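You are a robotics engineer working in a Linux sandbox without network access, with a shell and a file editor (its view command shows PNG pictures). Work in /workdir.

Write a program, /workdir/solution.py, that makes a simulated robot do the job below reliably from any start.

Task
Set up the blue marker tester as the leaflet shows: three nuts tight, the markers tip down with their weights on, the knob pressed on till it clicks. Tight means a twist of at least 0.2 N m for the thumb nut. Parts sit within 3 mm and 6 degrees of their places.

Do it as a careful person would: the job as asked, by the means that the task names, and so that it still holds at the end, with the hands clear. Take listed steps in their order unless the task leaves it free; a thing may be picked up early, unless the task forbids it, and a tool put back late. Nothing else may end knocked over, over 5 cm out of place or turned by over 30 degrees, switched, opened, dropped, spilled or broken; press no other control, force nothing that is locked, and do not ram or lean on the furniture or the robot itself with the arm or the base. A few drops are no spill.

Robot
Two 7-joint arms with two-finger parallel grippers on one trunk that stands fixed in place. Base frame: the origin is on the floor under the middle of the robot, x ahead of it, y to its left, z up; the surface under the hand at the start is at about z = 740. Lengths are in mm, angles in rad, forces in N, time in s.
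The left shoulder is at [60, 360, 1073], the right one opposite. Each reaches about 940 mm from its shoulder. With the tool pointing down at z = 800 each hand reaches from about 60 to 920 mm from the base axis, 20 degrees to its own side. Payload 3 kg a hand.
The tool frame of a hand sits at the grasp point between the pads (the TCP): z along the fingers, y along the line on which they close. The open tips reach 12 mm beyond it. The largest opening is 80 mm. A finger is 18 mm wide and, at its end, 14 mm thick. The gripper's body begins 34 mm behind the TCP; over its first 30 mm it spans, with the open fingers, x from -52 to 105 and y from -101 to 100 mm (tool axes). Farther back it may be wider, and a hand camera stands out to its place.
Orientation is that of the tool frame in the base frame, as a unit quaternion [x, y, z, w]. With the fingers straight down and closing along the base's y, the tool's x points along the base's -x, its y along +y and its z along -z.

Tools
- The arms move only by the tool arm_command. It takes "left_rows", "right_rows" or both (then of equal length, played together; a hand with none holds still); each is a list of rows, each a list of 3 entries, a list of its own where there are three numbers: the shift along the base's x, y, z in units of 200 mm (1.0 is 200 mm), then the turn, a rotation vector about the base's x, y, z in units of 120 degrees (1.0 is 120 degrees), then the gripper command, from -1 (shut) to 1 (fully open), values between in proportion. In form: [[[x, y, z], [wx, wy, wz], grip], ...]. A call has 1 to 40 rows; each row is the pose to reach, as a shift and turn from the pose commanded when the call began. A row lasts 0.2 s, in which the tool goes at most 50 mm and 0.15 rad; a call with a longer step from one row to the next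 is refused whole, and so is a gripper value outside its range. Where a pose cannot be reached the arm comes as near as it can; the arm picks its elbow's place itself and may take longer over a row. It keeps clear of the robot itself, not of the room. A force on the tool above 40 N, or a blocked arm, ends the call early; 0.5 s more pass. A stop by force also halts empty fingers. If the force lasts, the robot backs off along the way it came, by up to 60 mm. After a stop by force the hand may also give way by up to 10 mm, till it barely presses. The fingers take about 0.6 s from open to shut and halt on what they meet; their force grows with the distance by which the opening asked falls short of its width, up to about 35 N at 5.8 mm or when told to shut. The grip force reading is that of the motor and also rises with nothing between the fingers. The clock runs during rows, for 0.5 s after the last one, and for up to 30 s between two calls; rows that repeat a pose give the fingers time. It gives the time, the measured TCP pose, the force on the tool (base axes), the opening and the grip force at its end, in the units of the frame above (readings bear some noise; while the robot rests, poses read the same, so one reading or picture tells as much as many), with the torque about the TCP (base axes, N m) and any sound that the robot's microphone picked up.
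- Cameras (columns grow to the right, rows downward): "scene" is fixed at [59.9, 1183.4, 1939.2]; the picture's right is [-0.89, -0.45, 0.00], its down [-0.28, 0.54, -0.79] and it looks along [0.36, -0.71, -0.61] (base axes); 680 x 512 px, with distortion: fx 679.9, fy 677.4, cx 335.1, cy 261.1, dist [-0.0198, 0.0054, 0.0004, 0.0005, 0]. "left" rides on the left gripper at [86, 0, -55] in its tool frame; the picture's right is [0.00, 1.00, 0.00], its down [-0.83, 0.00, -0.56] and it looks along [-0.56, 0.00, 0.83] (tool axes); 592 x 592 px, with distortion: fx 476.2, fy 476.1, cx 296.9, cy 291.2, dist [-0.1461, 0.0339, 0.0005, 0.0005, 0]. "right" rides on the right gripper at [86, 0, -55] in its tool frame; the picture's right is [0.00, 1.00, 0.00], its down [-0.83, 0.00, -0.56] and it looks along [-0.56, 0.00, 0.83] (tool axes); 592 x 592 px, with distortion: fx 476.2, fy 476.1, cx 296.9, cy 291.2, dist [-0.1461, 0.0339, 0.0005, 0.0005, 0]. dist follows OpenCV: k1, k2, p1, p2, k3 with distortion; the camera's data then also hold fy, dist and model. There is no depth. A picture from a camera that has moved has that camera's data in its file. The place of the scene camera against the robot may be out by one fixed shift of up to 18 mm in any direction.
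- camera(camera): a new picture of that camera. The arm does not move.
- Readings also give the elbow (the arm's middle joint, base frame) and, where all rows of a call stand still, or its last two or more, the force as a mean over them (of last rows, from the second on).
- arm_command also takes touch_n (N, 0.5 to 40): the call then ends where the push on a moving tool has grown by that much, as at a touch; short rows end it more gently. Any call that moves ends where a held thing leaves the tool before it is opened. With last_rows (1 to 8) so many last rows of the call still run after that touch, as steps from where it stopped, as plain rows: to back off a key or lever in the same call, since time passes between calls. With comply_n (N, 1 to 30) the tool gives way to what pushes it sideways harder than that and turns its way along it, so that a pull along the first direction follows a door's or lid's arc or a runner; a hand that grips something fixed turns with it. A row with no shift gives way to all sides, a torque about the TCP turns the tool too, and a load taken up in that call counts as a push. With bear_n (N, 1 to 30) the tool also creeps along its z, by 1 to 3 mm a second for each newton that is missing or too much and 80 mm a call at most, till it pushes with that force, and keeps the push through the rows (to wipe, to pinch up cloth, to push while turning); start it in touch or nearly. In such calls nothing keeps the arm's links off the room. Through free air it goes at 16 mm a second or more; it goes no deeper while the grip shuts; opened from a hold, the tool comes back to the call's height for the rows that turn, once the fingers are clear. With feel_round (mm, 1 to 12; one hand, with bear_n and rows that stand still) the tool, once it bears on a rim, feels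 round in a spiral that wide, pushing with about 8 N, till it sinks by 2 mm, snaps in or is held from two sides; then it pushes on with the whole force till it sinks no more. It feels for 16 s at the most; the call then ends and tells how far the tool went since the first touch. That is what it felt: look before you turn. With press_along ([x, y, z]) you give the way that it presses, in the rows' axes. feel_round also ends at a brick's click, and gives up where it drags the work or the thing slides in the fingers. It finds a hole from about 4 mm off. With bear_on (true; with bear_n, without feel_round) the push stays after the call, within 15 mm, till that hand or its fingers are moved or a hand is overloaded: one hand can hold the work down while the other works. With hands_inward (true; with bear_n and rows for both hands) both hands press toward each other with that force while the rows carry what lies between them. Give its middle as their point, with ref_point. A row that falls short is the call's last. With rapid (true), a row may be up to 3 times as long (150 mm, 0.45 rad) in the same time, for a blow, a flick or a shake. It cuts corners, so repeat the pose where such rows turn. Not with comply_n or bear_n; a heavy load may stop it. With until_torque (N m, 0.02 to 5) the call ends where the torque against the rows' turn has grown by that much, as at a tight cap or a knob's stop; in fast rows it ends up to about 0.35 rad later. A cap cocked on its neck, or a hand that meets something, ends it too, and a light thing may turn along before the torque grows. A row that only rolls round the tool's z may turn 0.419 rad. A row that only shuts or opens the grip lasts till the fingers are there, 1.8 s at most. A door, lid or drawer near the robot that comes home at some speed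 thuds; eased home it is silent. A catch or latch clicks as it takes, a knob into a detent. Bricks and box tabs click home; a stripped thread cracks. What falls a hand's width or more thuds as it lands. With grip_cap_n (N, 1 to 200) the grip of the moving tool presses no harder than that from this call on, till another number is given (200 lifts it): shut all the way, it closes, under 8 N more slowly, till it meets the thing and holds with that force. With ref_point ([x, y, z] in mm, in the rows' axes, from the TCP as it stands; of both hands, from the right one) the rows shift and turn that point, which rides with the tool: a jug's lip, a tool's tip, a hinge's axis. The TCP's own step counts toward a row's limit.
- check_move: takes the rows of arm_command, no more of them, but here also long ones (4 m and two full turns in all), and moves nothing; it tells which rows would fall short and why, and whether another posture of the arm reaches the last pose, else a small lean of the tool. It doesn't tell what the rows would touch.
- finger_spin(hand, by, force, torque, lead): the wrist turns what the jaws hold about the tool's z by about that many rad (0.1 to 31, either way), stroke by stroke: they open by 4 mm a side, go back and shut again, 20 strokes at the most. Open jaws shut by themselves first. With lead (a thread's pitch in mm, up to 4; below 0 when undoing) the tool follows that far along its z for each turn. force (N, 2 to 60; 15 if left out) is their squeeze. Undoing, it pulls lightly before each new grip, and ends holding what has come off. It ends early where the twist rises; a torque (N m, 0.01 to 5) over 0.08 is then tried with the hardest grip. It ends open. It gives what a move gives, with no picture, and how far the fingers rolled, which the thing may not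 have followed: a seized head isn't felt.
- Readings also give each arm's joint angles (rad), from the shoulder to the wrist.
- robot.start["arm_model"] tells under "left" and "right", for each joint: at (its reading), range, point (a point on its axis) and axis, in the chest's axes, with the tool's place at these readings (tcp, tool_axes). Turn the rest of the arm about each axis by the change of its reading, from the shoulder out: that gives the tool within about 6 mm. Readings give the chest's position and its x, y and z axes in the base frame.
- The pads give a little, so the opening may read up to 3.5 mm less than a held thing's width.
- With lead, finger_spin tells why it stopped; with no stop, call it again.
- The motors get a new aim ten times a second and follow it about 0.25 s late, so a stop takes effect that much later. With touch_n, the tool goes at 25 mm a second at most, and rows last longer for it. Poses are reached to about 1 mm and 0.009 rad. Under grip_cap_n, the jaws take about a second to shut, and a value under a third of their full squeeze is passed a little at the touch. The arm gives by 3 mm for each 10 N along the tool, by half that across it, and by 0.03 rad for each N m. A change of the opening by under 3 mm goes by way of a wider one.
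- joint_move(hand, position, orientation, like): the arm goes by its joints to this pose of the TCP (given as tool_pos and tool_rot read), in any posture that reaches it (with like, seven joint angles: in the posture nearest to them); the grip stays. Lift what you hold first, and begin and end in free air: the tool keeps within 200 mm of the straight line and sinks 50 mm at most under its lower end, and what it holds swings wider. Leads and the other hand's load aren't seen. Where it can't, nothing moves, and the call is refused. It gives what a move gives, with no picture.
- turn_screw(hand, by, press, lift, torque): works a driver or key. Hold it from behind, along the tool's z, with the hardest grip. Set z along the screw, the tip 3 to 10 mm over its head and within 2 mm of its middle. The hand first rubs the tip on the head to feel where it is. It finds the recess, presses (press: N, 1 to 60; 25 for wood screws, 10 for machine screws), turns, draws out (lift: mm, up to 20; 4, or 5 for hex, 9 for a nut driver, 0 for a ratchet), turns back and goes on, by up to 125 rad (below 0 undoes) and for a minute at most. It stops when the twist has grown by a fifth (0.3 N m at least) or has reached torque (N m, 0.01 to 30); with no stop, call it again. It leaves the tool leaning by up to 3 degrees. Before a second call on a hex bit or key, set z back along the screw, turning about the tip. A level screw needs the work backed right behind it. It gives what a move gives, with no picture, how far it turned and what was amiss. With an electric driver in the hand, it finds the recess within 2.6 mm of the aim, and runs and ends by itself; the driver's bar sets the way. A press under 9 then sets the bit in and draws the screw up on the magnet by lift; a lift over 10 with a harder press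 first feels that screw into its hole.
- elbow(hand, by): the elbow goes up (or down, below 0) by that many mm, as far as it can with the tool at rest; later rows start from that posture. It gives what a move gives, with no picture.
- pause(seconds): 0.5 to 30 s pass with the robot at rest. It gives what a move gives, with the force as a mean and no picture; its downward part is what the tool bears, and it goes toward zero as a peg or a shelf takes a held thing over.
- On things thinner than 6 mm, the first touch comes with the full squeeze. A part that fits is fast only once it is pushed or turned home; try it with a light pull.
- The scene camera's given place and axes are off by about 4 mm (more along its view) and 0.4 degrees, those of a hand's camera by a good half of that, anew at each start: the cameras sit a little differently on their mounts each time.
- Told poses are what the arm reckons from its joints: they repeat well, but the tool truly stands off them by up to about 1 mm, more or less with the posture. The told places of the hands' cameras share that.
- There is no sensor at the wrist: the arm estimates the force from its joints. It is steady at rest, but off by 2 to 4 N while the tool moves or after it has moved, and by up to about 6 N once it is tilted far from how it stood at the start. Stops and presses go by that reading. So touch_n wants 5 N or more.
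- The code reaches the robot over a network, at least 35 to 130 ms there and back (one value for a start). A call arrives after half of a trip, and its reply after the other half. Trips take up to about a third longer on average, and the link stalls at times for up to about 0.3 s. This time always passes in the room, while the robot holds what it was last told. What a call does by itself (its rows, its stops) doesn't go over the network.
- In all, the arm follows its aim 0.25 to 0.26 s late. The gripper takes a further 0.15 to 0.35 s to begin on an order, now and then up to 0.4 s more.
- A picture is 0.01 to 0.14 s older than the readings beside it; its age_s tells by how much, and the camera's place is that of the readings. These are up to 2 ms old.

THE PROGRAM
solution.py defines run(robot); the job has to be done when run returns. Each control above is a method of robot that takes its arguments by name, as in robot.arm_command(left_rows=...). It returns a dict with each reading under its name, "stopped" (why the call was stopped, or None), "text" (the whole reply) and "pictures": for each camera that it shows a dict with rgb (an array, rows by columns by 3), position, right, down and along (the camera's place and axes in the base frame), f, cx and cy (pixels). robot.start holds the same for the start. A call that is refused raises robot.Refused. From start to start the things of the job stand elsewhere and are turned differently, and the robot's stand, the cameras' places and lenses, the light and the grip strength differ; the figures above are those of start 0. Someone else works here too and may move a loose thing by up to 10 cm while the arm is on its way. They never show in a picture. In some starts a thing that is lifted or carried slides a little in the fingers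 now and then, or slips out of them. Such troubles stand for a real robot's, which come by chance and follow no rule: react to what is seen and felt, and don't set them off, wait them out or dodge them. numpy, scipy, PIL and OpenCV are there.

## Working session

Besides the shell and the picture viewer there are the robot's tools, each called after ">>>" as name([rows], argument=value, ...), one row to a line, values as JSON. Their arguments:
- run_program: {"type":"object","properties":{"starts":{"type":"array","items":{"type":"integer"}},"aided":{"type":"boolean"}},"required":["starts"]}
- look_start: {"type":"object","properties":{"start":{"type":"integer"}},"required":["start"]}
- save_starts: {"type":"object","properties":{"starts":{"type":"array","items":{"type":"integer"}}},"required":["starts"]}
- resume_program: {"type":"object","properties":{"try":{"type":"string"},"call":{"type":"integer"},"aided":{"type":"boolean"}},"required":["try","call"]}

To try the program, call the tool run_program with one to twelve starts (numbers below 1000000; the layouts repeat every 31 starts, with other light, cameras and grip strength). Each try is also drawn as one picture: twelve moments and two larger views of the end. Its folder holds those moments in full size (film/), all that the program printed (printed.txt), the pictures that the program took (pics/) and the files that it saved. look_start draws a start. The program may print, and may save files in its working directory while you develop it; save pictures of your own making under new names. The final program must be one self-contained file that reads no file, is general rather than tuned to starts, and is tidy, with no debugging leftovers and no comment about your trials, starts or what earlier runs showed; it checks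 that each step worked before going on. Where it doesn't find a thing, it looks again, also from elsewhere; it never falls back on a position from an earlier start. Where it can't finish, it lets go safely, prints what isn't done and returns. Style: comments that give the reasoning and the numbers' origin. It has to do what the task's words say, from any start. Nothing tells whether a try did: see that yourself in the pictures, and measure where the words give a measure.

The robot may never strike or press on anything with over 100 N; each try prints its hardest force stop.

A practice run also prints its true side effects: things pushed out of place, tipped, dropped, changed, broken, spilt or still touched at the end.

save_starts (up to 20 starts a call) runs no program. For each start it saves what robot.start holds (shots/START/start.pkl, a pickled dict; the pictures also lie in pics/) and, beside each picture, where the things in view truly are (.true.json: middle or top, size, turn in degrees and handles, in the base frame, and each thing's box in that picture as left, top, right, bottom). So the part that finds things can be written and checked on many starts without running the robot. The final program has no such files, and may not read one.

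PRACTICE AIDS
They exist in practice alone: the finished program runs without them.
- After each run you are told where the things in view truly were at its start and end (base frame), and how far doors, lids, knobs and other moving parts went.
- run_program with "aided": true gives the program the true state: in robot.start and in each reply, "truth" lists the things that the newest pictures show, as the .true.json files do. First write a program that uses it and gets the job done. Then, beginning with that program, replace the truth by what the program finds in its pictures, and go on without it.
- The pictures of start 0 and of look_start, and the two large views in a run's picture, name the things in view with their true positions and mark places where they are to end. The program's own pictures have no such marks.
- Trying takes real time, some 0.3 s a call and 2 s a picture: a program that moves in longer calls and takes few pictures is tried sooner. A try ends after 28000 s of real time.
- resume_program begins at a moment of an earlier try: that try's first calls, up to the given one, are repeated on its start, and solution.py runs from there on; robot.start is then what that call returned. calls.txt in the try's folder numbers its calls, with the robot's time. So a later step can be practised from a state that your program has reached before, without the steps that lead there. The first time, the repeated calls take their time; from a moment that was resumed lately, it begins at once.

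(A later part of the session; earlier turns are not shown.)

```bash
cd /workdir; cat src/s5_search.py
```

```text
# ---------------------------------------------------------------- finding small parts

CHANCE = 0.33  # how well an edge of a wrong guess matches a cluttered picture


def sphere_of_axes(step=15):
    axes = []
    for tilt in np.radians(np.arange(0, 181, step)):
        for a in np.linspace(0, 2 * np.pi, max(1, round(360 / step * np.sin(tilt))), endpoint=False):
            axes.append([np.sin(tilt) * np.cos(a), np.sin(tilt) * np.sin(a), np.cos(tilt)])
    return np.array(axes)


AXES = sphere_of_axes()
# A long part stands or lies about level, and its heading has to be tried more finely.
LONG_AXES = np.array([UP, *(axis for axis in sphere_of_axes(4.5) if abs(axis[2]) < 0.1)])


def underside(kind, axes):
    """How far a turned part reaches below its middle when its axis points these ways."""
    r, h = kind.shape.bodies[0].outline.T
    up = np.asarray(axes)[..., 2:]
    return np.max(r * np.sqrt(np.maximum(1 - up ** 2, 0)) - h * up, axis=-1)


def explained(view, things, relief):
    """The pixels at which the edges of things that are already known lie."""
    mask = np.zeros(view.usable.shape, np.uint8)
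    for thing in things:
        points, ways = thing.kind.shape.edges(thing.pose, view.eye)
        shown = view.shows(points) & ~relief.hides(points, view.eye)
        ends = view.project(points[shown, None] + ways[shown, None] * thing.kind.shape.step * [[-0.6], [0.6]])
        cv2.polylines(mask, list(ends.round().astype(np.int32)), False, 1)
    return grown(mask > 0, 2.3)


def busy_spots(views, things, relief, zone, wanted):
    """Places in the zone round which the views agree on edges that no known thing accounts for."""
    floor = cv2.morphologyEx(relief.heights, cv2.MORPH_OPEN, disc_kernel(8))
    points = raised(CELLS[zone], floor[zone] + 12)
    total, count = np.zeros((2,) + zone.shape, np.float32)
    for view in views:
        strays = cv2.GaussianBlur(view.crests[0] ** 3 * ~explained(view, things, relief), (0, 0), 1.2)
        uv = view.project(points)
        shown = view.pixel(view.usable, uv)
        shown[shown] = ~relief.hides(points[shown], view.eye)
        total[zone] += shown * np.minimum(view.pixel(strays, uv), 0.3)
        count[zone] += shown
    kernel = disc_kernel(8).astype(np.float32)
    busy = cv2.GaussianBlur(cv2.filter2D(total, -1, kernel) / (cv2.filter2D(count, -1, kernel) + kernel.sum() / 2), (0, 0), 1.5)
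    rows, cols = np.nonzero((busy == grown(busy, 6)) & (busy > 0.015) & zone)
    peaks = CELLS[rows, cols][np.argsort(-busy[rows, cols])]
    # A long part gives several peaks, none of them at its middle.
    middles = [pose.p[:2] for kind in (PILLAR, MARKER) if kind in wanted for pose in
               footprint_matches(kind, busy * zone, 0 * busy, range(0, 180, 10), lying=True, count=18)]
    spots = []
    for xy in [*middles, *peaks]:
        spot = np.r_[xy, floor[cell_of(xy)] + 12]
        if np.mean(relief.at(spot + 12 * AXES) > spot[2]) < 0.4 and all(np.linalg.norm(spot - other) > 10 for other in spots):
            spots.append(spot)
    return spots[:len(wanted) + 14 + len(middles) // 3]


def best_views(views, centre, relief, count=5):
    """The nearest of the views that show a place well."""
    probes = centre + 9 * np.r_[np.eye(3), -np.eye(3)[:2]]
    worth = [np.mean(view.shows(probes) & ~relief.hides(probes, view.eye)) ** 2 / np.linalg.norm(view.eye - centre)
             for view in views]
    return [views[i] for i in np.argsort(worth)[::-1][:count] if worth[i] > 0.25 * max(worth)]


class Site:
    """What the views show round one place, made ready for trying parts on it."""

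    def __init__(self, views, centre, things, relief, reach):
        self.centre, self.relief = np.array(centre, float), relief
        self.views = [view.closer(self.centre, reach) for view in best_views(views, self.centre, relief)]
        near = [thing for thing in things if np.linalg.norm(thing.pose.p - centre) < thing.kind.size + reach + 50]
        self.taken = [explained(view, near, relief) for view in self.views]
        self.ridges = [self.ridge_stack(view, taken) for view, taken in zip(self.views, self.taken)]
        self.solid, self.props = cv2.erode(relief.heights, disc_kernel(1)), grown(relief.heights, 2)
        self.bearing = cv2.morphologyEx(self.props, cv2.MORPH_CLOSE, np.ones((13, 13), np.uint8))
        heights = relief.at(self.centre + 13 * AXES)
        self.floors = np.unique(np.round(np.percentile(heights[heights < heights.min() + 22], [5, 95])))

    @staticmethod
    def ridge_stack(view, taken):
        """Per edge direction and pixel: what an edge there adds to a guess."""
        clear, angle = view.crests
        stack = []
        for way in range(WAYS):
            fitting = clear * np.clip((np.cos(2 * (angle - way * np.pi / WAYS)) - 0.4) / 0.45, 0, 1)
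            near = np.maximum(grown(fitting, 1), 0.7 * grown(fitting, 2.3)) - CHANCE
            stack.append(np.where(taken, np.minimum(near, 0.1), near) * view.usable)
        return np.array(stack, np.float32)

    def tone_share(self, tone, pose=None, kind=None):
        """The share of a part's pixels (or of those round the centre) that have the tone."""
        points = self.centre + 6 * AXES if pose is None else pose(0.8 * kind.shape.skin(4))
        hits = [view.pixel(view.tone(tone), view.project(points))[view.shows(points) & ~self.relief.hides(points, view.eye)]
                for view in self.views]
        return np.concatenate(hits + [[False]]).mean()

    def guesses(self, kind, reach, count=6):
        """The best poses on a grid of places and axes, each resting on a floor that there is here."""
        axes = LONG_AXES if kind.size > 30 else AXES
        steps = np.arange(-reach, reach + 0.1, 1.5)
        shifts = np.array(list(itertools.product(steps, steps, self.floors - self.floors[0])))
        centres = raised(np.tile(self.centre[:2], (len(axes), 1)), self.floors[0] + underside(kind, axes))
        edges, counted = kind.shape.aspects
        scores = np.zeros((len(axes), len(shifts)), np.float32)
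        for view, ridges in zip(self.views, self.ridges):
            sight = unit(view.eye - centres)
            cosine = np.clip((sight * axes).sum(1), -1, 1)
            across = unit(sight - cosine[:, None] * axes)
            frames = np.stack([across, np.cross(axes, across), axes], 1)
            aspect = np.round(np.degrees(np.arccos(cosine)) / 10).astype(int)
            points, ways = edges[aspect, :, :3] @ frames + centres[:, None], edges[aspect, :, 3:] @ frames
            uv = view.project(points)
            way = way_index(view.normals(points, ways, uv))
            shown = counted[aspect] & ~self.relief.hides(points, view.eye)
            size = ridges.shape[1]
            at = way * size ** 2 + uv.round().astype(int) @ [1, size]
            moves = (view.project(self.centre + shifts) - view.project(self.centre)).round().astype(int) @ [1, size]
            for i in range(len(axes)):
                scores[i] += ridges.take(at[i, shown[i], None] + moves, mode='clip').sum(0)
        poses, best = [], scores.max(1)
        while len(poses) < count and best.max() > -np.inf:
            i = np.argmax(best)
            poses.append(Pose(centres[i] + shifts[np.argmax(scores[i])], swing(UP, axes[i])))
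            best[axes @ axes[i] > np.cos(np.radians(25))] = -np.inf
        return poses

    def merit(self, kind, pose):
        """By how many mm of edge per view a pose matches better than chance."""
        total = 0.0
        for view, taken in zip(self.views, self.taken):
            points, uv, normals = view.outline(kind.shape, pose, self.relief)
            if len(points):
                gap, clear = view.nearest_edges(uv, normals, 2)
                match = clear * np.exp(-(gap / 1.5) ** 2) - CHANCE
                total += np.where(view.pixel(taken, uv), np.minimum(match, 0.1), match).sum()
        return total * kind.shape.step / max(len(self.views), 1)

    def variants(self, kind, guess):
        """The fit of a guess, and the same standing or lying flat on the nearest floor if it comes near that."""
        pose = fit(kind.shape, guess, self.views, [2, 2, 0.7, 8, 8, 8], (3, 2, 2, 1.5), self.relief)[0]
        yield pose
        flat = 90 * round(pose.tilt / 90)
        if abs(pose.tilt - flat) < 24:
            axis = unit(pose.axis * ([1, 1, 0] if flat == 90 else UP))
            middles = self.floors + underside(kind, axis)
            pose = Pose(pose.p, swing(UP, axis)).at_height(middles[np.argmin(np.abs(middles - pose.p[2]))])
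            yield fit(kind.shape, pose, self.views, [2, 2, 0, 0, 0, 8], (4, 3, 2, 1.5), self.relief)[0]

    def worth(self, kind, pose):
        """The merit of a pose, less what speaks against it: being inside things, or resting on nothing."""
        points = pose(kind.shape.skin(4))
        sunk = np.mean(self.solid[cell_of(points)] > points[:, 2] + 3)
        if abs(pose.tilt - 90 * round(pose.tilt / 90)) > 0.1:
            propped = np.any(self.props[cell_of(points)] > np.maximum(points[:, 2], self.floors[0] + 5) - 3)
            doubt = 8 if propped else 25
        else:
            doubt = 0 if self.bearing[cell_of(pose.p)] > points[:, 2].min() - 3 else 50
        return self.merit(kind, pose) - 400 * sunk - doubt

    def identify(self, kind, reach, expected=None):
        """The best pose of a part of this kind here, and its worth, to which the right colour adds up to 40.
        A pose that points as the expected one does is favoured."""
        guesses = self.guesses(kind, reach) + [expected] * (expected is not None)
        found = [(self.worth(kind, pose), pose) for guess in guesses for pose in self.variants(kind, guess)]
        worth, pose = max(found, key=lambda entry: entry[0] + 25 * (
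            expected is not None and degrees_between(entry[1].axis, expected.axis) < 15))
        return worth + 80 * (min(self.tone_share(kind.tone, pose, kind), 0.7) - 0.2), pose


SURE, LIKELY = 55, 20  # worths at which a part is taken at once, and for want of a better one


def haunted(ghosts, kind, pose):
    return any(ghost.kind is kind and np.linalg.norm(ghost.pose.p - pose.p) < 12 for ghost in ghosts)


def find_parts(views, known, ground, wanted, ghosts):
    """Looks for a part of each kind in the list. Those that are sure go first, since what they explain
    brings their neighbours out. ghosts: places where a closer look has found nothing; they come last."""
    zone = ~grown(ground > TABLE, 5)
    wanted, found, tried = list(wanted), [], {}
    while wanted:
        things = known + found
        relief = Relief(ground, things)
        offers = []
        for spot in busy_spots(views, things, relief, zone, wanted):
            key = tuple(spot), sum(np.linalg.norm(thing.pose.p - spot) < 55 for thing in found)
            if key not in tried:
                site = Site(views, spot, things, relief, 22 + max(kind.size for kind in wanted))
                tried[key] = [(*site.identify(kind, 12), kind) for kind in dict.fromkeys(wanted)
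                              if site.views and site.tone_share(kind.tone) > 0.1]
            offers += [(min(worth, LIKELY + 1) if haunted(ghosts, kind, pose) else worth, pose, kind)
                       for worth, pose, kind in tried[key]]
        fresh = []
        for worth, pose, kind in sorted(offers, key=lambda offer: -offer[0]):
            gaps = [np.linalg.norm(thing.pose.p - pose.p) for thing in found + fresh]
            if kind in wanted and min(gaps, default=99) > 17 and worth > (SURE if fresh else LIKELY):
                fresh.append(Thing(kind, pose))
                wanted.remove(kind)
        if not fresh:
            break
        found += fresh
    return found


def colour_shares(views, pose, relief):
    """How much of the band at a marker's upper end has each colour."""
    points = pose(np.outer(np.arange(38, 63, 3), UP))
    shares = {tone: np.concatenate([view.pixel(view.tone(tone), view.project(points))[
        view.shows(points) & ~relief.hides(points, view.eye)] for view in best_views(views, points[4], relief)] + [[False]]).mean()
        for tone in ('red', 'blue')}
    return {**shares, 'black': 1 - max(shares.values())}
```

```bash
cd /workdir; cat src/s6_plan.py
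```

```text
# ---------------------------------------------------------------- where a hand can be

SIDES = {'left': 1, 'right': -1}
DOWN = np.diag([-1.0, 1.0, -1.0])  # the tool's axes with the fingers straight down
# From the arm's model: the wrist's centre lies 207 mm behind the grasp point and 88 mm toward the
# shoulder. Upper arm and forearm together span 719 mm; 4 mm are kept in hand.
WRIST_BACK, WRIST_ASIDE, UPPER_ARM, FOREARM, SPAN = 207, 88, 327, 393, 715
RELEASE = 10  # mm by which the fingers open to let go
ROLL_FREEDOM = 138  # degrees to either side of the last joint's middle; it has 164

# The hand's bulk in the tool frame: palm, body, sensor box, camera with its stalk, wrist link and handle.
HAND = Shape(Box((-20, -102, -62), (20, 102, -35)), Box((-31, -102, -110), (31, 102, -62)),
             Box((-52, -17, -82), (-28, 17, -46)), Box((78, -15, -84), (112, 15, -53)),
             Box((30, -10, -105), (85, 10, -72)), pin(45, -200, -110), Box((-22, -90, -155), (22, -25, -115)))


@functools.cache
def fingers(shut, wide):
    """The room that the fingers sweep between two openings."""
    sections = (9, 0.5, 14, -8, 12), (10, 2, 21, -17, -8), (11, 2, 28, -35, -17)
    return Shape(*(Box((-x, min(ys), back), (x, max(ys), front)) for x, inner, outer, back, front in sections
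                   for ys in np.outer([1, -1], [shut / 2 + inner, wide / 2 + outer])))


def shoulder(side):
    return np.array([60.0, 360.0 * SIDES[side], 1073.0])


def wrist_centres(side, ps, Rs):
    z = Rs[..., 2]
    back = ps - WRIST_BACK * z
    toward = shoulder(side) - back
    return back, back + WRIST_ASIDE * unit(toward - (toward * z).sum(-1, keepdims=True) * z)


def stretch(side, ps, Rs):
    return np.linalg.norm(wrist_centres(side, ps, Rs)[1] - shoulder(side), axis=-1)


def lean_and_roll(side, ps, Rs):
    """Splits the tool's turn into its lean from straight down (a level rotation vector), its yaw, and that
    yaw less the one at which the last joint stands in the middle of its range."""
    z = Rs[..., 2]
    lean = unit(np.cross(-UP, z)) * np.arccos(np.clip(-z[..., 2:], -1, 1))
    level = turn(-lean) @ Rs @ DOWN
    out = ps - shoulder(side)
    middle = np.arctan2(out[..., 1], out[..., 0]) - SIDES[side] * np.pi / 4
    roll = (np.arctan2(level[..., 1, 0], level[..., 0, 0]) - middle + np.pi) % (2 * np.pi) - np.pi
    return lean, middle + roll, roll


BALL = 60 * sphere_of_axes(18)
BALL = BALL[BALL[:, 2] < 1]


def arm_points(side, ps, Rs):
    """Points on the underside of wrist and forearm. The arm picks its elbow itself, so only half of the
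    elbow's possible rise is counted on. The forearm bulges toward the robot's middle."""
    back, wrist = wrist_centres(side, ps, Rs)
    home = shoulder(side) - wrist
    span = np.linalg.norm(home, axis=-1, keepdims=True)
    rise = 0.5 * np.arccos(np.clip((FOREARM ** 2 + span ** 2 - UPPER_ARM ** 2) / (2 * FOREARM * span), -1, 1))
    forearm = unit(unit(home) + UP * np.tan(rise))
    inward = unit(np.cross(UP, home)) * SIDES[side]
    centres = np.stack([back - 12 * Rs[..., 2], wrist, wrist + 70 * inward, wrist + 70 * inward + 80 * forearm,
                        wrist + 90 * forearm, wrist + 180 * forearm], 1)
    return (centres[:, :, None] + BALL).reshape(len(ps), -1, 3)


def posture_prices(side, ps, Rs, rise):
    """What speaks against each of these tool poses; infinite where the arm can't be there or rise from there."""
    lean, _, roll = lean_and_roll(side, ps, Rs)
    lean, roll = np.degrees(np.linalg.norm(lean, axis=1)), np.degrees(np.abs(roll))
    span = np.maximum(stretch(side, ps, Rs), stretch(side, ps + rise * UP, Rs))
    price = (lean / 22) ** 2 + (roll / 110) ** 4 + (np.maximum(span - 700, 0) / 15) ** 2 + 6 * np.abs(Rs[:, 2, 1])
    return np.where((span < SPAN) & (roll < ROLL_FREEDOM) & (lean < 56), price, np.inf)


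class Room:
    """The relief, grown sideways by about 1, 3, 6 and 12 mm, to tell how freely a hand can be somewhere."""
    PRICES = np.array([np.inf, 9, 3, 1, 0])  # for clearing none, one ... all of them

    def __init__(self, relief):
        self.layers = np.stack([grown(relief.heights, radius) for radius in (0, 1, 2.5, 5.5)], -1)

    def sinking(self, side, ps, Rs, shut, wide, load=None, every=1):
        """Per pose and layer: how deep the hand is in it. The finger tips keep 1.5 mm over what is below
        them, the rest 4 mm."""
        groups = [(fingers(shut, wide).skin(4.6), 1.5), (HAND.skin(12), 4)] + ([] if load is None else [(load, 0)])
        clouds = [(points[::every] @ Rs.transpose(0, 2, 1) + ps[:, None], gap) for points, gap in groups]
        clouds.append((arm_points(side, ps, Rs)[:, ::every], 4))
        return np.max([(self.layers[cell_of(cloud)] - cloud[..., 2:]).max(1) + gap for cloud, gap in clouds], axis=0)

    def cheapest(self, side, ps, Rs, prices, shut, wides, bound):
        """The best of some priced tool poses once the room is counted in, if it is under the bound: its
        price, the pose, and the opening that has room there."""
        best = bound, None, None
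        for extra, wide in zip((0, 3), wides):
            able = np.flatnonzero(prices + extra < best[0])
            if len(able):
                able = able[self.sinking(side, ps[able], Rs[able], shut, wide, every=17)[:, 0] <= 0]
            for batch in np.array_split(able[np.argsort(prices[able])], len(able) // 6 + 1):
                if not len(batch) or prices[batch[0]] + extra >= best[0]:
                    break
                sinking = self.sinking(side, ps[batch], Rs[batch], shut, wide)
                if np.abs(Rs[batch, 2, 1]).max() > 0.05:
                    above = ps[batch] + 18 * approach(Rs[batch])
                    sinking = np.maximum(sinking, self.sinking(side, above, Rs[batch], shut, wide))
                total = prices[batch] + extra + self.PRICES[(sinking <= 0).sum(1)]
                i = np.argmin(total)
                if total[i] < best[0]:
                    best = total[i], Pose(ps[batch[i]], Rs[batch[i]]), wide
        return best


def approach(Rs):
    """The steepest way out of a grasp that keeps the part between the open fingers."""
    closing = Rs[..., 1]
    return unit(UP - closing * closing[..., 2:])


def between(side, start, end, shares):
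    """Tool poses on the way from start to end. The yaw goes round the way that the last joint can."""
    leans, yaws, _ = lean_and_roll(side, np.array([start.p, end.p]), np.array([start.R, end.R]))
    weights = np.c_[1 - shares, shares]
    return weights @ [start.p, end.p], turn(weights @ leans) @ turn(np.outer(weights @ yaws, UP)) @ DOWN


def sweep(side, start, end):
    """The mm and the radians between two tool poses."""
    leans, yaws, _ = lean_and_roll(side, np.array([start.p, end.p]), np.array([start.R, end.R]))
    return np.linalg.norm(end.p - start.p), np.linalg.norm(leans[1] - leans[0]) + abs(yaws[1] - yaws[0])


def route(room, side, start, end, shut, wide, load):
    """The two corners of the lowest way up, across and down that keeps 14 mm above everything."""
    length, angle = sweep(side, start, end)
    shares = np.linspace(0, 1, int(max(length / 12, angle / 0.08)) + 2)
    lifts = np.maximum(room.sinking(side, *between(side, start, end, shares), shut, wide, load)[:, -1] + 14, 0)
    slopes = np.arange(-300, 301, 5.0)
    firsts = np.max(lifts - slopes[:, None] * shares, axis=1)
    i = np.argmin(firsts ** 2 + (firsts + slopes) ** 2)
    return start.shifted(firsts[i] * UP), end.shifted((firsts[i] + slopes[i]) * UP)


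def vantage(room, relief, side, tool, opening, centre, earlier=()):
    """A pose near the tool's, turned like it or with the fingers straight down, from which the camera
    sees a place from close by, past the things round it, and from another side than the earlier views."""
    upright = turn(UP * lean_and_roll(side, tool.p, tool.R)[1]) @ DOWN
    rays = unit([(x, y, 1) for x in (-0.35, 0, 0.35) for y in (-0.1, 0.05, 0.2, 0.35)])
    Rs = np.array([R for R in (tool.R, upright) for _ in range(4 * len(rays))])
    sights = np.concatenate([distance * rays @ (R @ NOMINAL_MOUNT.R).T for R in (tool.R, upright)
                             for distance in (150, 190, 240, 300)])
    ps = centre - sights - Rs @ NOMINAL_MOUNT.p
    worth = np.array([np.mean(~relief.hides(centre + 0.2 * BALL * [1, 1, -1], centre - sight)) for sight in sights])
    worth -= np.linalg.norm(ps - tool.p, axis=1) / 600 + 3 * np.maximum(unit(sights)[:, 2] + 0.72, 0)
    for view in earlier:
        worth += np.minimum(np.linalg.norm(unit(sights) - unit(centre - view.eye), axis=1), 0.6)
    worth -= 9 * (stretch(side, ps, Rs) > SPAN) + 9 * (room.sinking(side, ps, Rs, opening, opening, every=3)[:, -1] > -8)
    i = np.argmax(worth)
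    return Pose(ps[i], Rs[i]) if worth[i] > -5 else tool.shifted(60 * UP)


# ---------------------------------------------------------------- grasps

@dataclass(eq=False)
class Grasp:
    tool: Pose    # in the part's frame
    pitch: float  # degrees between the fingers and the part's axis
    price: float


@functools.cache
def grasps(kind):
    """Ways to pinch a part across its axis, the surest first: those in which the pads cover much of it."""
    low, high = kind.zone
    axis = np.outer(np.arange(low + 0.25, high, 0.5), UP)
    across = Pose(R=about_z(90 * (kind is BAR)))
    skin = across.inverse()(kind.shape.skin(4))
    pitches = [0] + [sign * a for a in (3, 6, 10, 15, 20, 25, 31, 37, 42, 47, 55, 133, 140) for sign in (1, -1)]
    found = []
    for pitch in pitches:
        R = turn([0, np.radians(pitch), 0]) @ DOWN
        # The finger tips' corners are 12 mm beyond the grasp point and 9 mm beside it.
        tips = 12 * abs(R[2, 2]) + 9 * abs(R[2, 0]) + 1.8
        floor = DISC_FACE if kind is DISC else max(kind.bottom, high - 38)
        heights = floor + tips + np.array([0, 2.5, 5, 9, 13, 16.2, -4])
        # A part that lies on the table is gripped above its axis, so that the tips stay clear.
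        asides = (0, -20, 20) if kind is BAR else (0, np.sign(pitch) * (17 - kind.width / 2))[:1 + (abs(pitch) > 28)]
        for height, aside in itertools.product(heights, asides):
            tool = Pose([aside, 0, height], R)
            # The pads reach from -9 to 9 across the fingers and from -7.5 to 10 along them.
            x, _, z = tool.inverse()(axis + [aside * (kind is BAR), 0, 0]).T
            covered = 0.5 * np.count_nonzero((np.abs(x) < 8.5) & (z > -7.5) & (z < 10))
            inside = tool.inverse()(skin)
            if covered >= 4.5 and not (HAND.holds(inside - 4 * UP).any() or
                                       fingers(kind.width + 2, kind.width + 14).holds(inside - 1.5 * UP).any()):
                found.append(Grasp(across @ tool, pitch, 6 * (1 - min(covered / min(high - low, 15), 1)) ** 1.5
                                   + (pitch / 30) ** 2 * (abs(pitch) < 90) + abs(aside) / 10))
    return sorted(found, key=lambda grasp: grasp.price)


def yaws_about(pose, angles, tool):
    frames = pose.R @ turn(np.outer(np.radians(angles), UP))
    return frames @ tool.p + pose.p, frames @ tool.R


def round_about(kind, pose, tool):
    """The tool poses that hold a part this way, from all the sides from which it is alike."""
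    return yaws_about(pose, np.arange(0, 360, 7.5 if kind.turned else 180), tool)


def ends_of(thing):
    """The poses that a thing can be taken to have: one that is alike at both ends has two."""
    poses = [thing.pose] + [thing.pose @ Pose(R=DOWN)] * thing.kind.two_ended
    return [pose for pose in poses if not thing.kind.two_ended or pose.tilt < 115]


@dataclass
class Plan:
    price: float
    side: str
    grasp: Grasp
    pick: Pose
    opening: float
    place: Pose

    @property
    def source(self):
        return self.pick @ self.grasp.tool.inverse()

    @property
    def target(self):
        return self.place @ self.grasp.tool.inverse()


def plan_move(room, thing, rests):
    """The best way to take a thing and set it down, or None. rests gives, for a grasp, groups of tool poses
    in which it may be set down, each with a price and the height from which it has to come."""
    kind, best, options = thing.kind, None, []
    for grasp, side, part in itertools.product(grasps(kind), SIDES, ends_of(thing)):
        ps, Rs = round_about(kind, part, grasp.tool)
        if Rs[:, 2, 2].min() > -0.55 or (side, grasp.pitch) in thing.barred:
            continue
        picks = ps, Rs, posture_prices(side, ps, Rs, 60)
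        for extra, ps, Rs, rise in rests(grasp) if np.isfinite(picks[2].min()) else ():
            places = ps, Rs, posture_prices(side, ps, Rs, rise)
            options.append((grasp.price + extra + picks[2].min() + places[2].min(), extra, side, grasp, picks, places))
    for least, extra, side, grasp, picks, places in sorted(options, key=lambda option: option[0]):
        bound = best.price - 0.2 if best else 99
        if least >= bound:
            break
        bound -= grasp.price + extra
        picking, pick, opening = room.cheapest(side, *picks, kind.width, kind.width + np.array([14, 7]), bound - places[2].min())
        if pick:
            placing, place, _ = room.cheapest(side, *places, kind.width, [kind.width + RELEASE], bound - picking)
            if place:
                best = Plan(grasp.price + extra + picking + placing, side, grasp, pick, opening, place)
    return best


def seated_at(kind, goal, rise):
    """For plan_move: the part is to be fitted at the goal."""
    return lambda grasp: [(0, *round_about(kind, goal, grasp.tool), rise)] * (abs(grasp.pitch) <= kind.lean)


def on_table(kind, spots):
    """For plan_move: the part is to stand at one of the spots. Let go within 15 degrees of that, it rocks
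    upright. One that is upside down is first laid on its side; a marker can only lie."""
    def rests(grasp):
        lying = kind is MARKER or abs(grasp.pitch) > 90
        steep = abs(grasp.pitch) > 30 and kind.size < 30
        for slant, drop in itertools.product((0, 8, 15) if steep else (0,), (0, 3)):
            R = turn([0, -np.sign(grasp.pitch + 0.1) * np.radians(90 * lying + slant), 0])
            height = TABLE + drop + (underside(kind, R[:, 2]) if kind.turned else -kind.bottom)
            if (R @ grasp.tool.axis)[2] < -0.55 and (drop == 0 or abs(grasp.pitch) > 30):
                for price, spot, yaws in spots:
                    yield (price + slant / 4 + drop + 20 * (abs(grasp.pitch) > 90),
                           *yaws_about(Pose([*spot, height]), yaws, Pose(R=R) @ grasp.tool), 40)
    return rests


def free_spots(relief, kind, near, goal):
    """Bare places for a part, with a price and the yaws at which it fits there: the best one that both hands
    reach, and the best one for the hand that is nearer to the goal. What the hand must pass over is kept away."""
    clear, tall = (cv2.distanceTransform((relief.heights < TABLE + height).astype(np.uint8), cv2.DIST_L2, 5) * CELL
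                   for height in (1, 39))
    cells = CELLS[::4, ::4].reshape(-1, 2)
    distances = np.array([np.linalg.norm(cells - shoulder(side)[:2], axis=-1) for side in SIDES])
    nearer = np.argmin([np.linalg.norm(goal - shoulder(side)) for side in SIDES])
    long = kind in (BAR, MARKER)
    found = []
    for price, distance in (0, distances.max(0)), (1, distances[nearer]):
        able = cells[(distance < 740) & (distances.min(0) > 400) & (cells[:, 0] > 430)]
        choices = []
        for yaw in (0, 45, 90, 135) if long else (0,):
            along = about_z(yaw)[:2, int(kind is BAR)] * long
            spine = able[:, None] + np.linspace(-1, 1, 15)[:, None] * along * (kind.size - kind.width / 2)
            gap = clear[cell_of(spine)].min(1) - (kind.width / 2 if long else kind.size)
            worth = np.minimum(gap, 38) + 0.2 * np.minimum(tall[cell_of(able)], 130) - 0.02 * np.linalg.norm(able - near[:2], axis=1)
            i = np.argmax(worth - 99 * (gap < 6))
            choices.append((price + (64 - worth[i]) / 10 + 99 * (gap[i] < 6), able[i], np.arange(yaw, 360, 180 if long else 15)))
        found += sorted(choices, key=lambda choice: choice[0])[:2]
    return found


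def plan_strokes(room, nut):
    """The hand that turns a nut best, its first pose, and the degrees that it can then turn clockwise."""
    best = 0, None, None, 0
    for side, pitch in itertools.product(SIDES, (0, 3, -3, 6, -6, 10, -10, 15, -15)):
        R = turn([0, np.radians(pitch), 0]) @ DOWN
        ps, Rs = round_about(NUT, nut, Pose([0, 0, 7.8 + abs(pitch) / 8], R))
        roll = lean_and_roll(side, ps, Rs)[2]
        free = (np.abs(roll) < np.radians(116)) & (stretch(side, ps + 15 * UP, Rs) < SPAN)
        if free.any():
            free[free] = room.sinking(side, ps[free], Rs[free], NUT.width, NUT.width + RELEASE)[:, 2] <= 0
        for is_free, run in itertools.groupby(np.argsort(-roll), key=lambda i: free[i]):
            run = list(run)
            angle = 7.5 * (len(run) - 1)
            # Only a hand that stands straight on the nut may roll fast.
            worth = angle / (1 + 0.3 * abs(pitch)) * is_free
            if worth > best[0]:
                best = worth, side, Pose(ps[run[0]], Rs[run[0]]), angle
    return best[1:]
```

```bash
cd /workdir; cat src/s7_arm.py src/s8_scene.py
```

```text
# ---------------------------------------------------------------- the arms

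ROW_SHIFT, ROW_TURN = 45, 0.14  # mm and radians per row, a little under the robot's limits
ROW_ROLL = 0.4                  # the same for a row that only rolls about the fingers
TOUCH = 8                       # N; the force reading is off by up to 4 N in motion
ALOFT = 1060                    # a height at which a hand is clear of everything


class Trouble(Exception):
    """Something didn't go as planned; the scene has to be looked at again."""


class Hands:
    """The two arms and their latest readings."""

    def __init__(self, robot):
        self.robot, self.readings = robot, robot.start
        self.clicked = False
        self.arms = {side: Arm(self, side) for side in SIDES}

    def drive(self, paths, **options):
        """Plays rows of (pose, opening) for one arm or both. Gives the reason of a stop, or None."""
        origins = {arm: arm.pose for arm in paths}
        length = max(map(len, paths.values()))
        for first in range(0, length, 40):
            rows = {}
            for arm, path in paths.items():
                origin = origins[arm]
                piece = (path + path[-1:] * length)[first:min(first + 40, length)]
                rows[arm.side + '_rows'] = [[((pose.p - origin.p) / 200).tolist(),
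                                             (turn_vector(pose.R @ origin.R.T) / np.radians(120)).tolist(),
                                             float(opening) / 40 - 1] for pose, opening in piece]
                origins[arm], arm.opening = piece[-1]
            try:
                self.readings = self.robot.arm_command(**rows, **options)
            except self.robot.Refused as refusal:
                raise Trouble(f'a move was refused: {refusal}') from None
            self.clicked |= bool(re.search('heard:.*(snap|click)', self.readings['text']))
            if self.readings['stopped']:
                return self.readings['stopped']
        return None

    def use(self, side, room):
        """One arm works at a time; the other waits well to its own side."""
        for arm in self.arms.values():
            if arm.side != side:
                arm.park(room)
        return self.arms[side]


class Arm:
    def __init__(self, hands, side):
        self.hands, self.side = hands, side
        self.opening = self.width           # as last told
        self.mount, self.cast = None, None  # of its camera, once they are measured
        self.thing, self.held = None, None  # what it holds, and that thing's pose in the tool frame
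        self.source = None                  # where it took that thing from

    def reading(self, name):
        return self.hands.readings[f'{self.side}_{name}']

    @property
    def pose(self):
        return Pose(self.reading('tool_pos'), Rotation.from_quat(self.reading('tool_rot')).as_matrix())

    @property
    def width(self):
        return self.reading('grip_width')

    @property
    def load(self):
        """The pose of what it holds."""
        return self.pose @ self.held

    def carrying(self, pose):
        """The tool pose that gives this pose to what it holds."""
        return pose @ self.held.inverse()

    def leg(self, start, end, step=ROW_SHIFT, opening=None):
        """The rows of a straight move."""
        length, angle = sweep(self.side, start, end)
        count = int(max(length / step, angle / ROW_TURN)) + 1
        return [(Pose(p, R), self.opening if opening is None else opening)
                for p, R in zip(*between(self.side, start, end, np.arange(1, count + 1) / count))]

    def play(self, rows, **options):
        """Plays rows; only a stop that the options ask for is no trouble."""
        stop = self.hands.drive({self: rows}, **options)
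        if self.thing and ('left the tool' in (stop or '') or not self.grips(self.thing.kind)):
            name, self.thing = self.thing.kind.name, None
            raise Trouble(f'the {name} slipped out of the {self.side} hand')
        if stop and (not options or 'passed its limit' in stop):
            raise Trouble(f'the {self.side} arm met something: {stop}')
        return stop

    def grips(self, kind):
        """The pads give, so the opening reads up to 3.5 mm less than what they hold."""
        return kind.width - 4.5 < self.width < kind.width + 3

    def move(self, end, step=20):
        rows = self.leg(self.pose, end, step)
        self.play(rows + rows[-1:])

    def feel(self, *corners, force=TOUCH):
        """Goes slowly from corner to corner, and tells whether it met something on the way."""
        rows = [row for start, end in zip(corners, corners[1:]) for row in self.leg(start, end, 5)]
        return bool(self.play(rows + rows[-1:], touch_n=force))

    def screw_rows(self, angle, opening, slowly=False):
        """The rows of a turn about the vertical that follows a right-hand thread. They start from the pose
        as it is, so that no strain builds up from one grip on a fixed thing to the next."""
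        start = self.pose
        straight = start.tilt > 178.5
        count = int(abs(angle) / (0.1 if slowly else ROW_ROLL if straight else ROW_TURN)) + 1
        rows = [(Pose(start.p + a * PITCH / (2 * np.pi) * UP, turn(a * (-start.axis if straight else UP)) @ start.R), opening)
                for a in np.linspace(0, angle, count + 1)[1:]]
        return rows + rows[-1:]

    def set_fingers(self, opening):
        self.play([(self.pose, opening)])

    def let_go(self):
        """Opens the fingers a little, and draws them off along their own line."""
        self.thing = None
        self.set_fingers(min(self.width + RELEASE + 1, 80))
        self.move(self.pose.shifted(20 * approach(self.pose.R)), 8)

    def travel(self, room, end, opening=None):
        """Up, across and down. The arm lags, so it rests for a row or two at each corner."""
        start = self.pose
        widths = sorted([self.width, self.width if opening is None else opening])
        load = self.held(self.thing.kind.shape.skin(4)) if self.thing else None
        first, second = route(room, self.side, start, end, *widths, load)
        up = self.leg(start, first, 20) if first.p[2] > start.p[2] + 0.5 else []
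        across = self.leg(first, second, opening=opening)
        down = self.leg(second, end, 20, opening) if second.p[2] > end.p[2] + 0.5 else []
        self.play(up + up[-1:] + across + across[-1:] + across[-1:] * bool(down) + down + down[-1:])
        length, angle = sweep(self.side, self.pose, end)
        if length > 8 or angle > 0.08:
            raise Trouble(f'the {self.side} arm fell short of its aim by {length:.0f} mm')

    def land(self, room, end, beyond=0):
        """Comes down to a pose, by touch wherever the hand is within 6 mm of something. Gives the mm that it fell short."""
        near = room.sinking(self.side, end.p[None], end.R[None], self.width, self.width)[0, 2]
        above = end.shifted(18 * approach(end.R))
        top = above.shifted(max(10, near - 12) * UP)
        self.travel(room, top)
        self.feel(top, above, end.shifted(-beyond * UP))
        return self.pose.p[2] - end.p[2]

    def park(self, room):
        place = Pose([400, 480 * SIDES[self.side], ALOFT], DOWN)
        if np.linalg.norm(self.pose.p - place.p) > 20:
            self.travel(room, place)

    def picture(self):
        return self.hands.robot.camera(camera=self.side)['pictures'][self.side], self.pose, self.width

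    def view(self, picture, tool, width, *blind):
        return View(picture, tool @ self.mount, self.cast, [*map(tool, finger_hulls(width)), *blind])

    def look(self):
        return self.view(*self.picture())

    def look_past_load(self):
        """Takes a picture, and corrects from it how the part sits between the pads: they fix it across, but
        it may have slid down or swung between them. Gives the view of what lies beyond."""
        kind, shot = self.thing.kind, self.picture()
        across = self.pose.R[:, 1]
        axes = np.array([unit(np.cross(across, UP)), across, approach(self.pose.R)]).T
        views = [self.view(*shot).closer(self.load.p, kind.size + 20, 2.5)]
        starts = [self.pose @ Pose(R=turn([0, np.radians(a), 0])) @ self.held for a in (0, -9, 9)]
        fits = [fit(kind.shape, start.shifted(-slide * UP), views, [0.5, 0.15, 2, 0.4, 3, 0.4], WIDE, axes=axes)
                for slide in (0, 5, 10) for start in starts]
        best = max(score for _, score in fits)
        if best > SEEN:
            self.held = self.pose.inverse() @ next(pose for pose, score in fits if score > 0.9 * best)
        return self.view(*shot, self.load(kind.shape.skin(4)))


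def looking_from(side, eye, yaw, pitch):
    """The tool pose that puts the camera at eye, or as near to it as the arm reaches."""
    R = about_z(yaw) @ turn([0, np.radians(pitch), 0]) @ DOWN
    pose = Pose(eye - R @ NOMINAL_MOUNT.p, R)
    while stretch(side, pose.p, pose.R) > 705:
        pose = pose.shifted(5 * unit(shoulder(side) - pose.p) * [1, 1, 0])
    return pose


# ---------------------------------------------------------------- the scene

MOVABLE = MARKER, PILLAR, DISC, BAR, *SMALL_KINDS  # those that are the most trouble to move come first
DEAR = 14  # the price of a move above which it is better to set the part down elsewhere first


class Scene:
    """What is known about the things on the table, and what can be done with them."""

    def __init__(self):
        self.things, self.ghosts, self.ground, self.tester = [], [], BARE_TABLE, None

    def without(self, *gone):
        return [thing for thing in self.things if thing not in gone]

    def relief(self, *gone):
        return Relief(self.ground, self.without(*gone))

    def room(self, *gone):
        return Room(self.relief(*gone))

    def loose(self, *kinds):
        return [thing for thing in self.things if thing.kind in kinds and not thing.fitted]

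    def missing(self, *kinds):
        return [kind for kind in kinds for _ in range(kind.count - sum(thing.kind is kind for thing in self.things))]

    def goal(self, step):
        return self.tester.pose @ Pose([*step.at, step.seat])

    # ---- seeing

    def take_stock(self, views):
        """Keeps what still lies where it lay, and looks for the rest: the large things by their
        footprints, pillars and markers on the board, and then all that is left anywhere."""
        first = not self.tester
        if first:
            self.tester = Thing(TESTER, find_flat(TESTER, views, *blue_maps(views), range(-45, 45, 5))[0], fitted=True)
            self.things = [self.tester]
        else:
            steady(views, [self.tester, *self.loose(BOARD)], self.relief())
        for thing in self.loose(BOARD, *MOVABLE):
            pose = self.find_again(thing, views)
            if not pose:
                self.things.remove(thing)
            elif not agree(thing.kind, pose, thing.pose, 2):
                thing.pose = pose
        covered, bare = mat_maps(views)
        for kind in self.missing(BOARD, DISC, BAR):
            self.find_large(kind, views, covered, bare)
        if first:
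            steady(views, self.things, self.relief())
            for thing in self.things:
                thing.pose = fit(thing.kind.shape, thing.pose, views, FLAT, cover=self.relief(thing))[0]
            self.ground = foreign_ground(covered, bare, self.relief(), self.tester.pose)
        self.find_racked(views)
        self.things += find_parts(views, self.things, self.ground, self.missing(*SMALL_KINDS, PILLAR, MARKER), self.ghosts)
        self.name_colours(views)

    def find_large(self, kind, views, covered, bare):
        known = self.relief()
        free = known.heights == TABLE
        yaws = {BOARD: range(-180, 180, 4), DISC: [0], BAR: range(0, 180, 4)}[kind]
        pose, score = find_flat(kind, views, covered * free, np.maximum(bare, 0.7 * ~free).astype(np.float32), yaws, known)
        if score > SEEN:
            self.things.append(Thing(kind, pose))

    def find_racked(self, views):
        for board in self.loose(BOARD):
            places = [Thing(PILLAR, board.pose @ Pose([*at, 35])) for at in PILLAR_PEGS]
            places += [Thing(MARKER, board.pose @ Pose([*at, 70])) for at in RACK_HOLES]
            vacant = [thing for thing in places if all(
                np.linalg.norm(thing.pose.p - other.pose.p) > 14 for other in self.loose(thing.kind))]
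            for thing, (pose, score) in sorted(((thing, self.refit(thing, views)) for thing in vacant), key=lambda entry: -entry[1][1]):
                if score > SEEN and self.missing(thing.kind):
                    self.things.append(Thing(thing.kind, pose))

    def name_colours(self, views):
        """There is one marker of each colour; those without a name get the names that suit them best."""
        markers = [marker for marker in self.loose(MARKER) if not marker.colour]
        shares = [colour_shares(views, marker.pose, self.relief(marker)) for marker in markers]
        names = itertools.permutations({'black', 'blue', 'red'} - {thing.colour for thing in self.things}, len(markers))
        for marker, name in zip(markers, max(names, key=lambda order: sum(map(dict.get, shares, order)))):
            marker.colour = name

    def refit(self, thing, views):
        """The fit of a thing from the pose that it should have, and its score."""
        kind, cover = thing.kind, self.relief(thing)
        if thing.lodged:
            doubt = [1, 1, 3, 2, 2, 0.5]
        else:
            doubt = [3, 3, 0, *[2 * (kind in (PILLAR, MARKER) and thing.pose.tilt < 20)] * 2, 3]
        # Of a tall part the upper end is what shows, and what matters.
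        focus = thing.pose([0, 0, max(kind.top - 20, 0) * (thing.pose.tilt < 20) * kind.turned])
        near = best_views(views, focus, cover) if len(views) > 2 and kind.turned else views
        density = 1.4 if len(views) > 2 else 2.2
        return fit(kind.shape, thing.pose, [view.closer(thing.pose.p, kind.size + 20, density) for view in near],
                   doubt, (12, *WIDE), cover)

    def find_again(self, thing, views):
        """Where the views show a thing that was known before, or None if it isn't there."""
        if thing.lodged or thing.kind.size > 30:
            pose, score = self.refit(thing, views)
            return pose if score > SEEN else None
        site = Site(views, thing.pose.p, self.without(thing), self.relief(thing), thing.kind.size + 22)
        worth, pose = site.identify(thing.kind, 9, thing.pose) if site.views else (0, None)
        return pose if worth > LIKELY else None

    def drift(self, view, *gone):
        """The arm's reckoning is off by up to 1 mm, by its posture. This gives the shift from the map to
        where the tester and the parts that sit snugly on it are for the arm as it stands."""
        anchors = [thing for thing in self.things if thing.fitted and thing.kind in (TESTER, KNOB, DISC, NUT, PILLAR)]
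        centre = self.tester.pose.p
        return fit(Group(anchors, centre), Pose(centre), [view], [1.2, 1.2, 0.5, 0, 0, 0.2], (12, *WIDE),
                   self.relief(*gone))[0] @ Pose(-centre)

    def sight(self, step, view, held):
        """A step's goal, and the middle of the mouth that leads to it, as this view shows them."""
        drift = self.drift(view, held)
        mouth = self.tester.pose([*step.at, step.mouth])
        mate = min((thing for thing in self.things if thing.fitted and thing.kind is step.mate),
                   key=lambda thing: np.linalg.norm(thing.pose.p - mouth))
        play = 2 if step.mate is MARKER else 0.8
        seen = fit(mate.kind.shape, drift @ mate.pose, [view.closer(drift(mouth), 24, 2.5)], [play, play, 0.2, 0, 0, 0],
                   WIDE, self.relief(mate, held))[0]
        mouth = seen(mate.pose.inverse()(mouth))
        goal = drift @ self.goal(step)
        return Pose(np.r_[mouth[:2], goal.p[2]], goal.R) if step.mate is TESTER else goal, mouth

    # ---- planning

    def parts_for(self, step):
        """Those nearest to the tester come first, since it grows round them."""
        return sorted((thing for thing in self.loose(step.kind) if thing.colour == step.colour),
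                      key=lambda thing: np.linalg.norm((thing.pose.p - self.tester.pose.p)[:2]))

    def riders(self, thing):
        """The parts that lie or lean on a thing."""
        top = grown(Relief(BARE_TABLE, [thing]).heights, 1.5)
        found = []
        for other in self.loose(*MOVABLE):
            points = other.skin()
            below = top[cell_of(points)]
            aloft = leans(other.pose) or points[:, 2].min() > TABLE + 3
            if aloft and other.pose.p[2] > thing.pose.p[2] - 3 * (not leans(thing.pose)) and other is not thing and np.any(
                    (below > TABLE) & (np.abs(points[:, 2] - below) < 2.5)):
                found.append(other)
        return found

    def choose(self, step):
        """A part for the step and the plan that takes it straight to its place; None for what there isn't."""
        offers = []
        for thing in self.parts_for(step):
            rests = seated_at(step.kind, self.goal(step).shifted(step.left_over * UP), step.depth + 30)
            plan = None if self.riders(thing) else plan_move(self.room(thing), thing, rests)
            if plan and (plan.price < DEAR or thing.moves):
                return thing, plan
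            aside = self.plan_aside(thing)
            if plan and not (aside and aside.price + 8 < plan.price):
                offers.append((plan.price, thing, plan))
            else:
                offers.append((aside.price + 8 if aside else 99, thing, None))
        return min(offers, key=lambda offer: offer[0])[1:] if offers else (None, None)

    def plan_aside(self, thing, *gone):
        """The plan that sets a thing down on a bare place, were those others gone."""
        if any(rider not in gone for rider in self.riders(thing)):
            return None
        spots = free_spots(self.relief(thing), thing.kind, thing.pose.p, self.tester.pose.p)
        return plan_move(self.room(thing, *gone), thing, on_table(thing.kind, spots))

    def neighbours(self, thing):
        return [other for kind in MOVABLE for other in self.loose(kind) if other is not thing
                and np.linalg.norm(other.pose.p - thing.pose.p) < other.kind.size + 130]

    def next_aside(self, thing, waiting=()):
        """What has to be set aside next so that this thing can be, with its plan; None if there is no way."""
        plan = self.plan_aside(thing)
        if plan and plan.price < 2 * DEAR:
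            return thing, plan
        gone = [other for other in self.neighbours(thing) if other not in waiting]
        freest = self.plan_aside(thing, *gone) if len(waiting) < 3 else None
        for other in list(gone) if freest else ():
            trial = self.plan_aside(thing, *(rest for rest in gone if rest is not other))
            if trial and trial.price < max(1.5 * DEAR, freest.price + 4):
                gone.remove(other)
        for other in gone[::-1] if freest else ():
            found = self.next_aside(other, (*waiting, thing))
            if found:
                return found
        return (thing, plan) if plan else None

    def urgent(self, steps):
        """Goes through the steps in thought, and gives the parts that had better be set aside at once:
        they won't go straight to their places, and will be harder to get at when they are due."""
        future, found = copy.copy(self), []
        for step in steps:
            thing, plan = future.choose(step)
            if thing and not plan:
                now, then = self.plan_aside(thing), future.plan_aside(thing)
                if now and (not then or now.price + 1 < then.price) or not future.plan_aside(thing, *future.neighbours(thing)):
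                    found.append(thing)
            future.things = future.without(thing) + [Thing(step.kind, self.goal(step), fitted=True)]
        return found


def leans(pose):
    return abs(pose.tilt - 90 * round(pose.tilt / 90)) > 4


def change(kind, old, new):
    """The least motion that takes a part from one pose to another that looks the same as new."""
    if kind.turned:
        R = swing(old.axis, new.axis * (-1 if kind.two_ended and new.axis @ old.axis < 0 else 1))
    else:
        R = min((new.R @ about_z(a) @ old.R.T for a in (0, 180)), key=lambda R: -np.trace(R))
    return Pose(new.p, R) @ Pose(-old.p)


def agree(kind, one, other, mm, degrees=10):
    return (np.linalg.norm(one.p - other.p) < mm
            and np.degrees(np.linalg.norm(turn_vector(change(kind, one, other).R))) < degrees)
```

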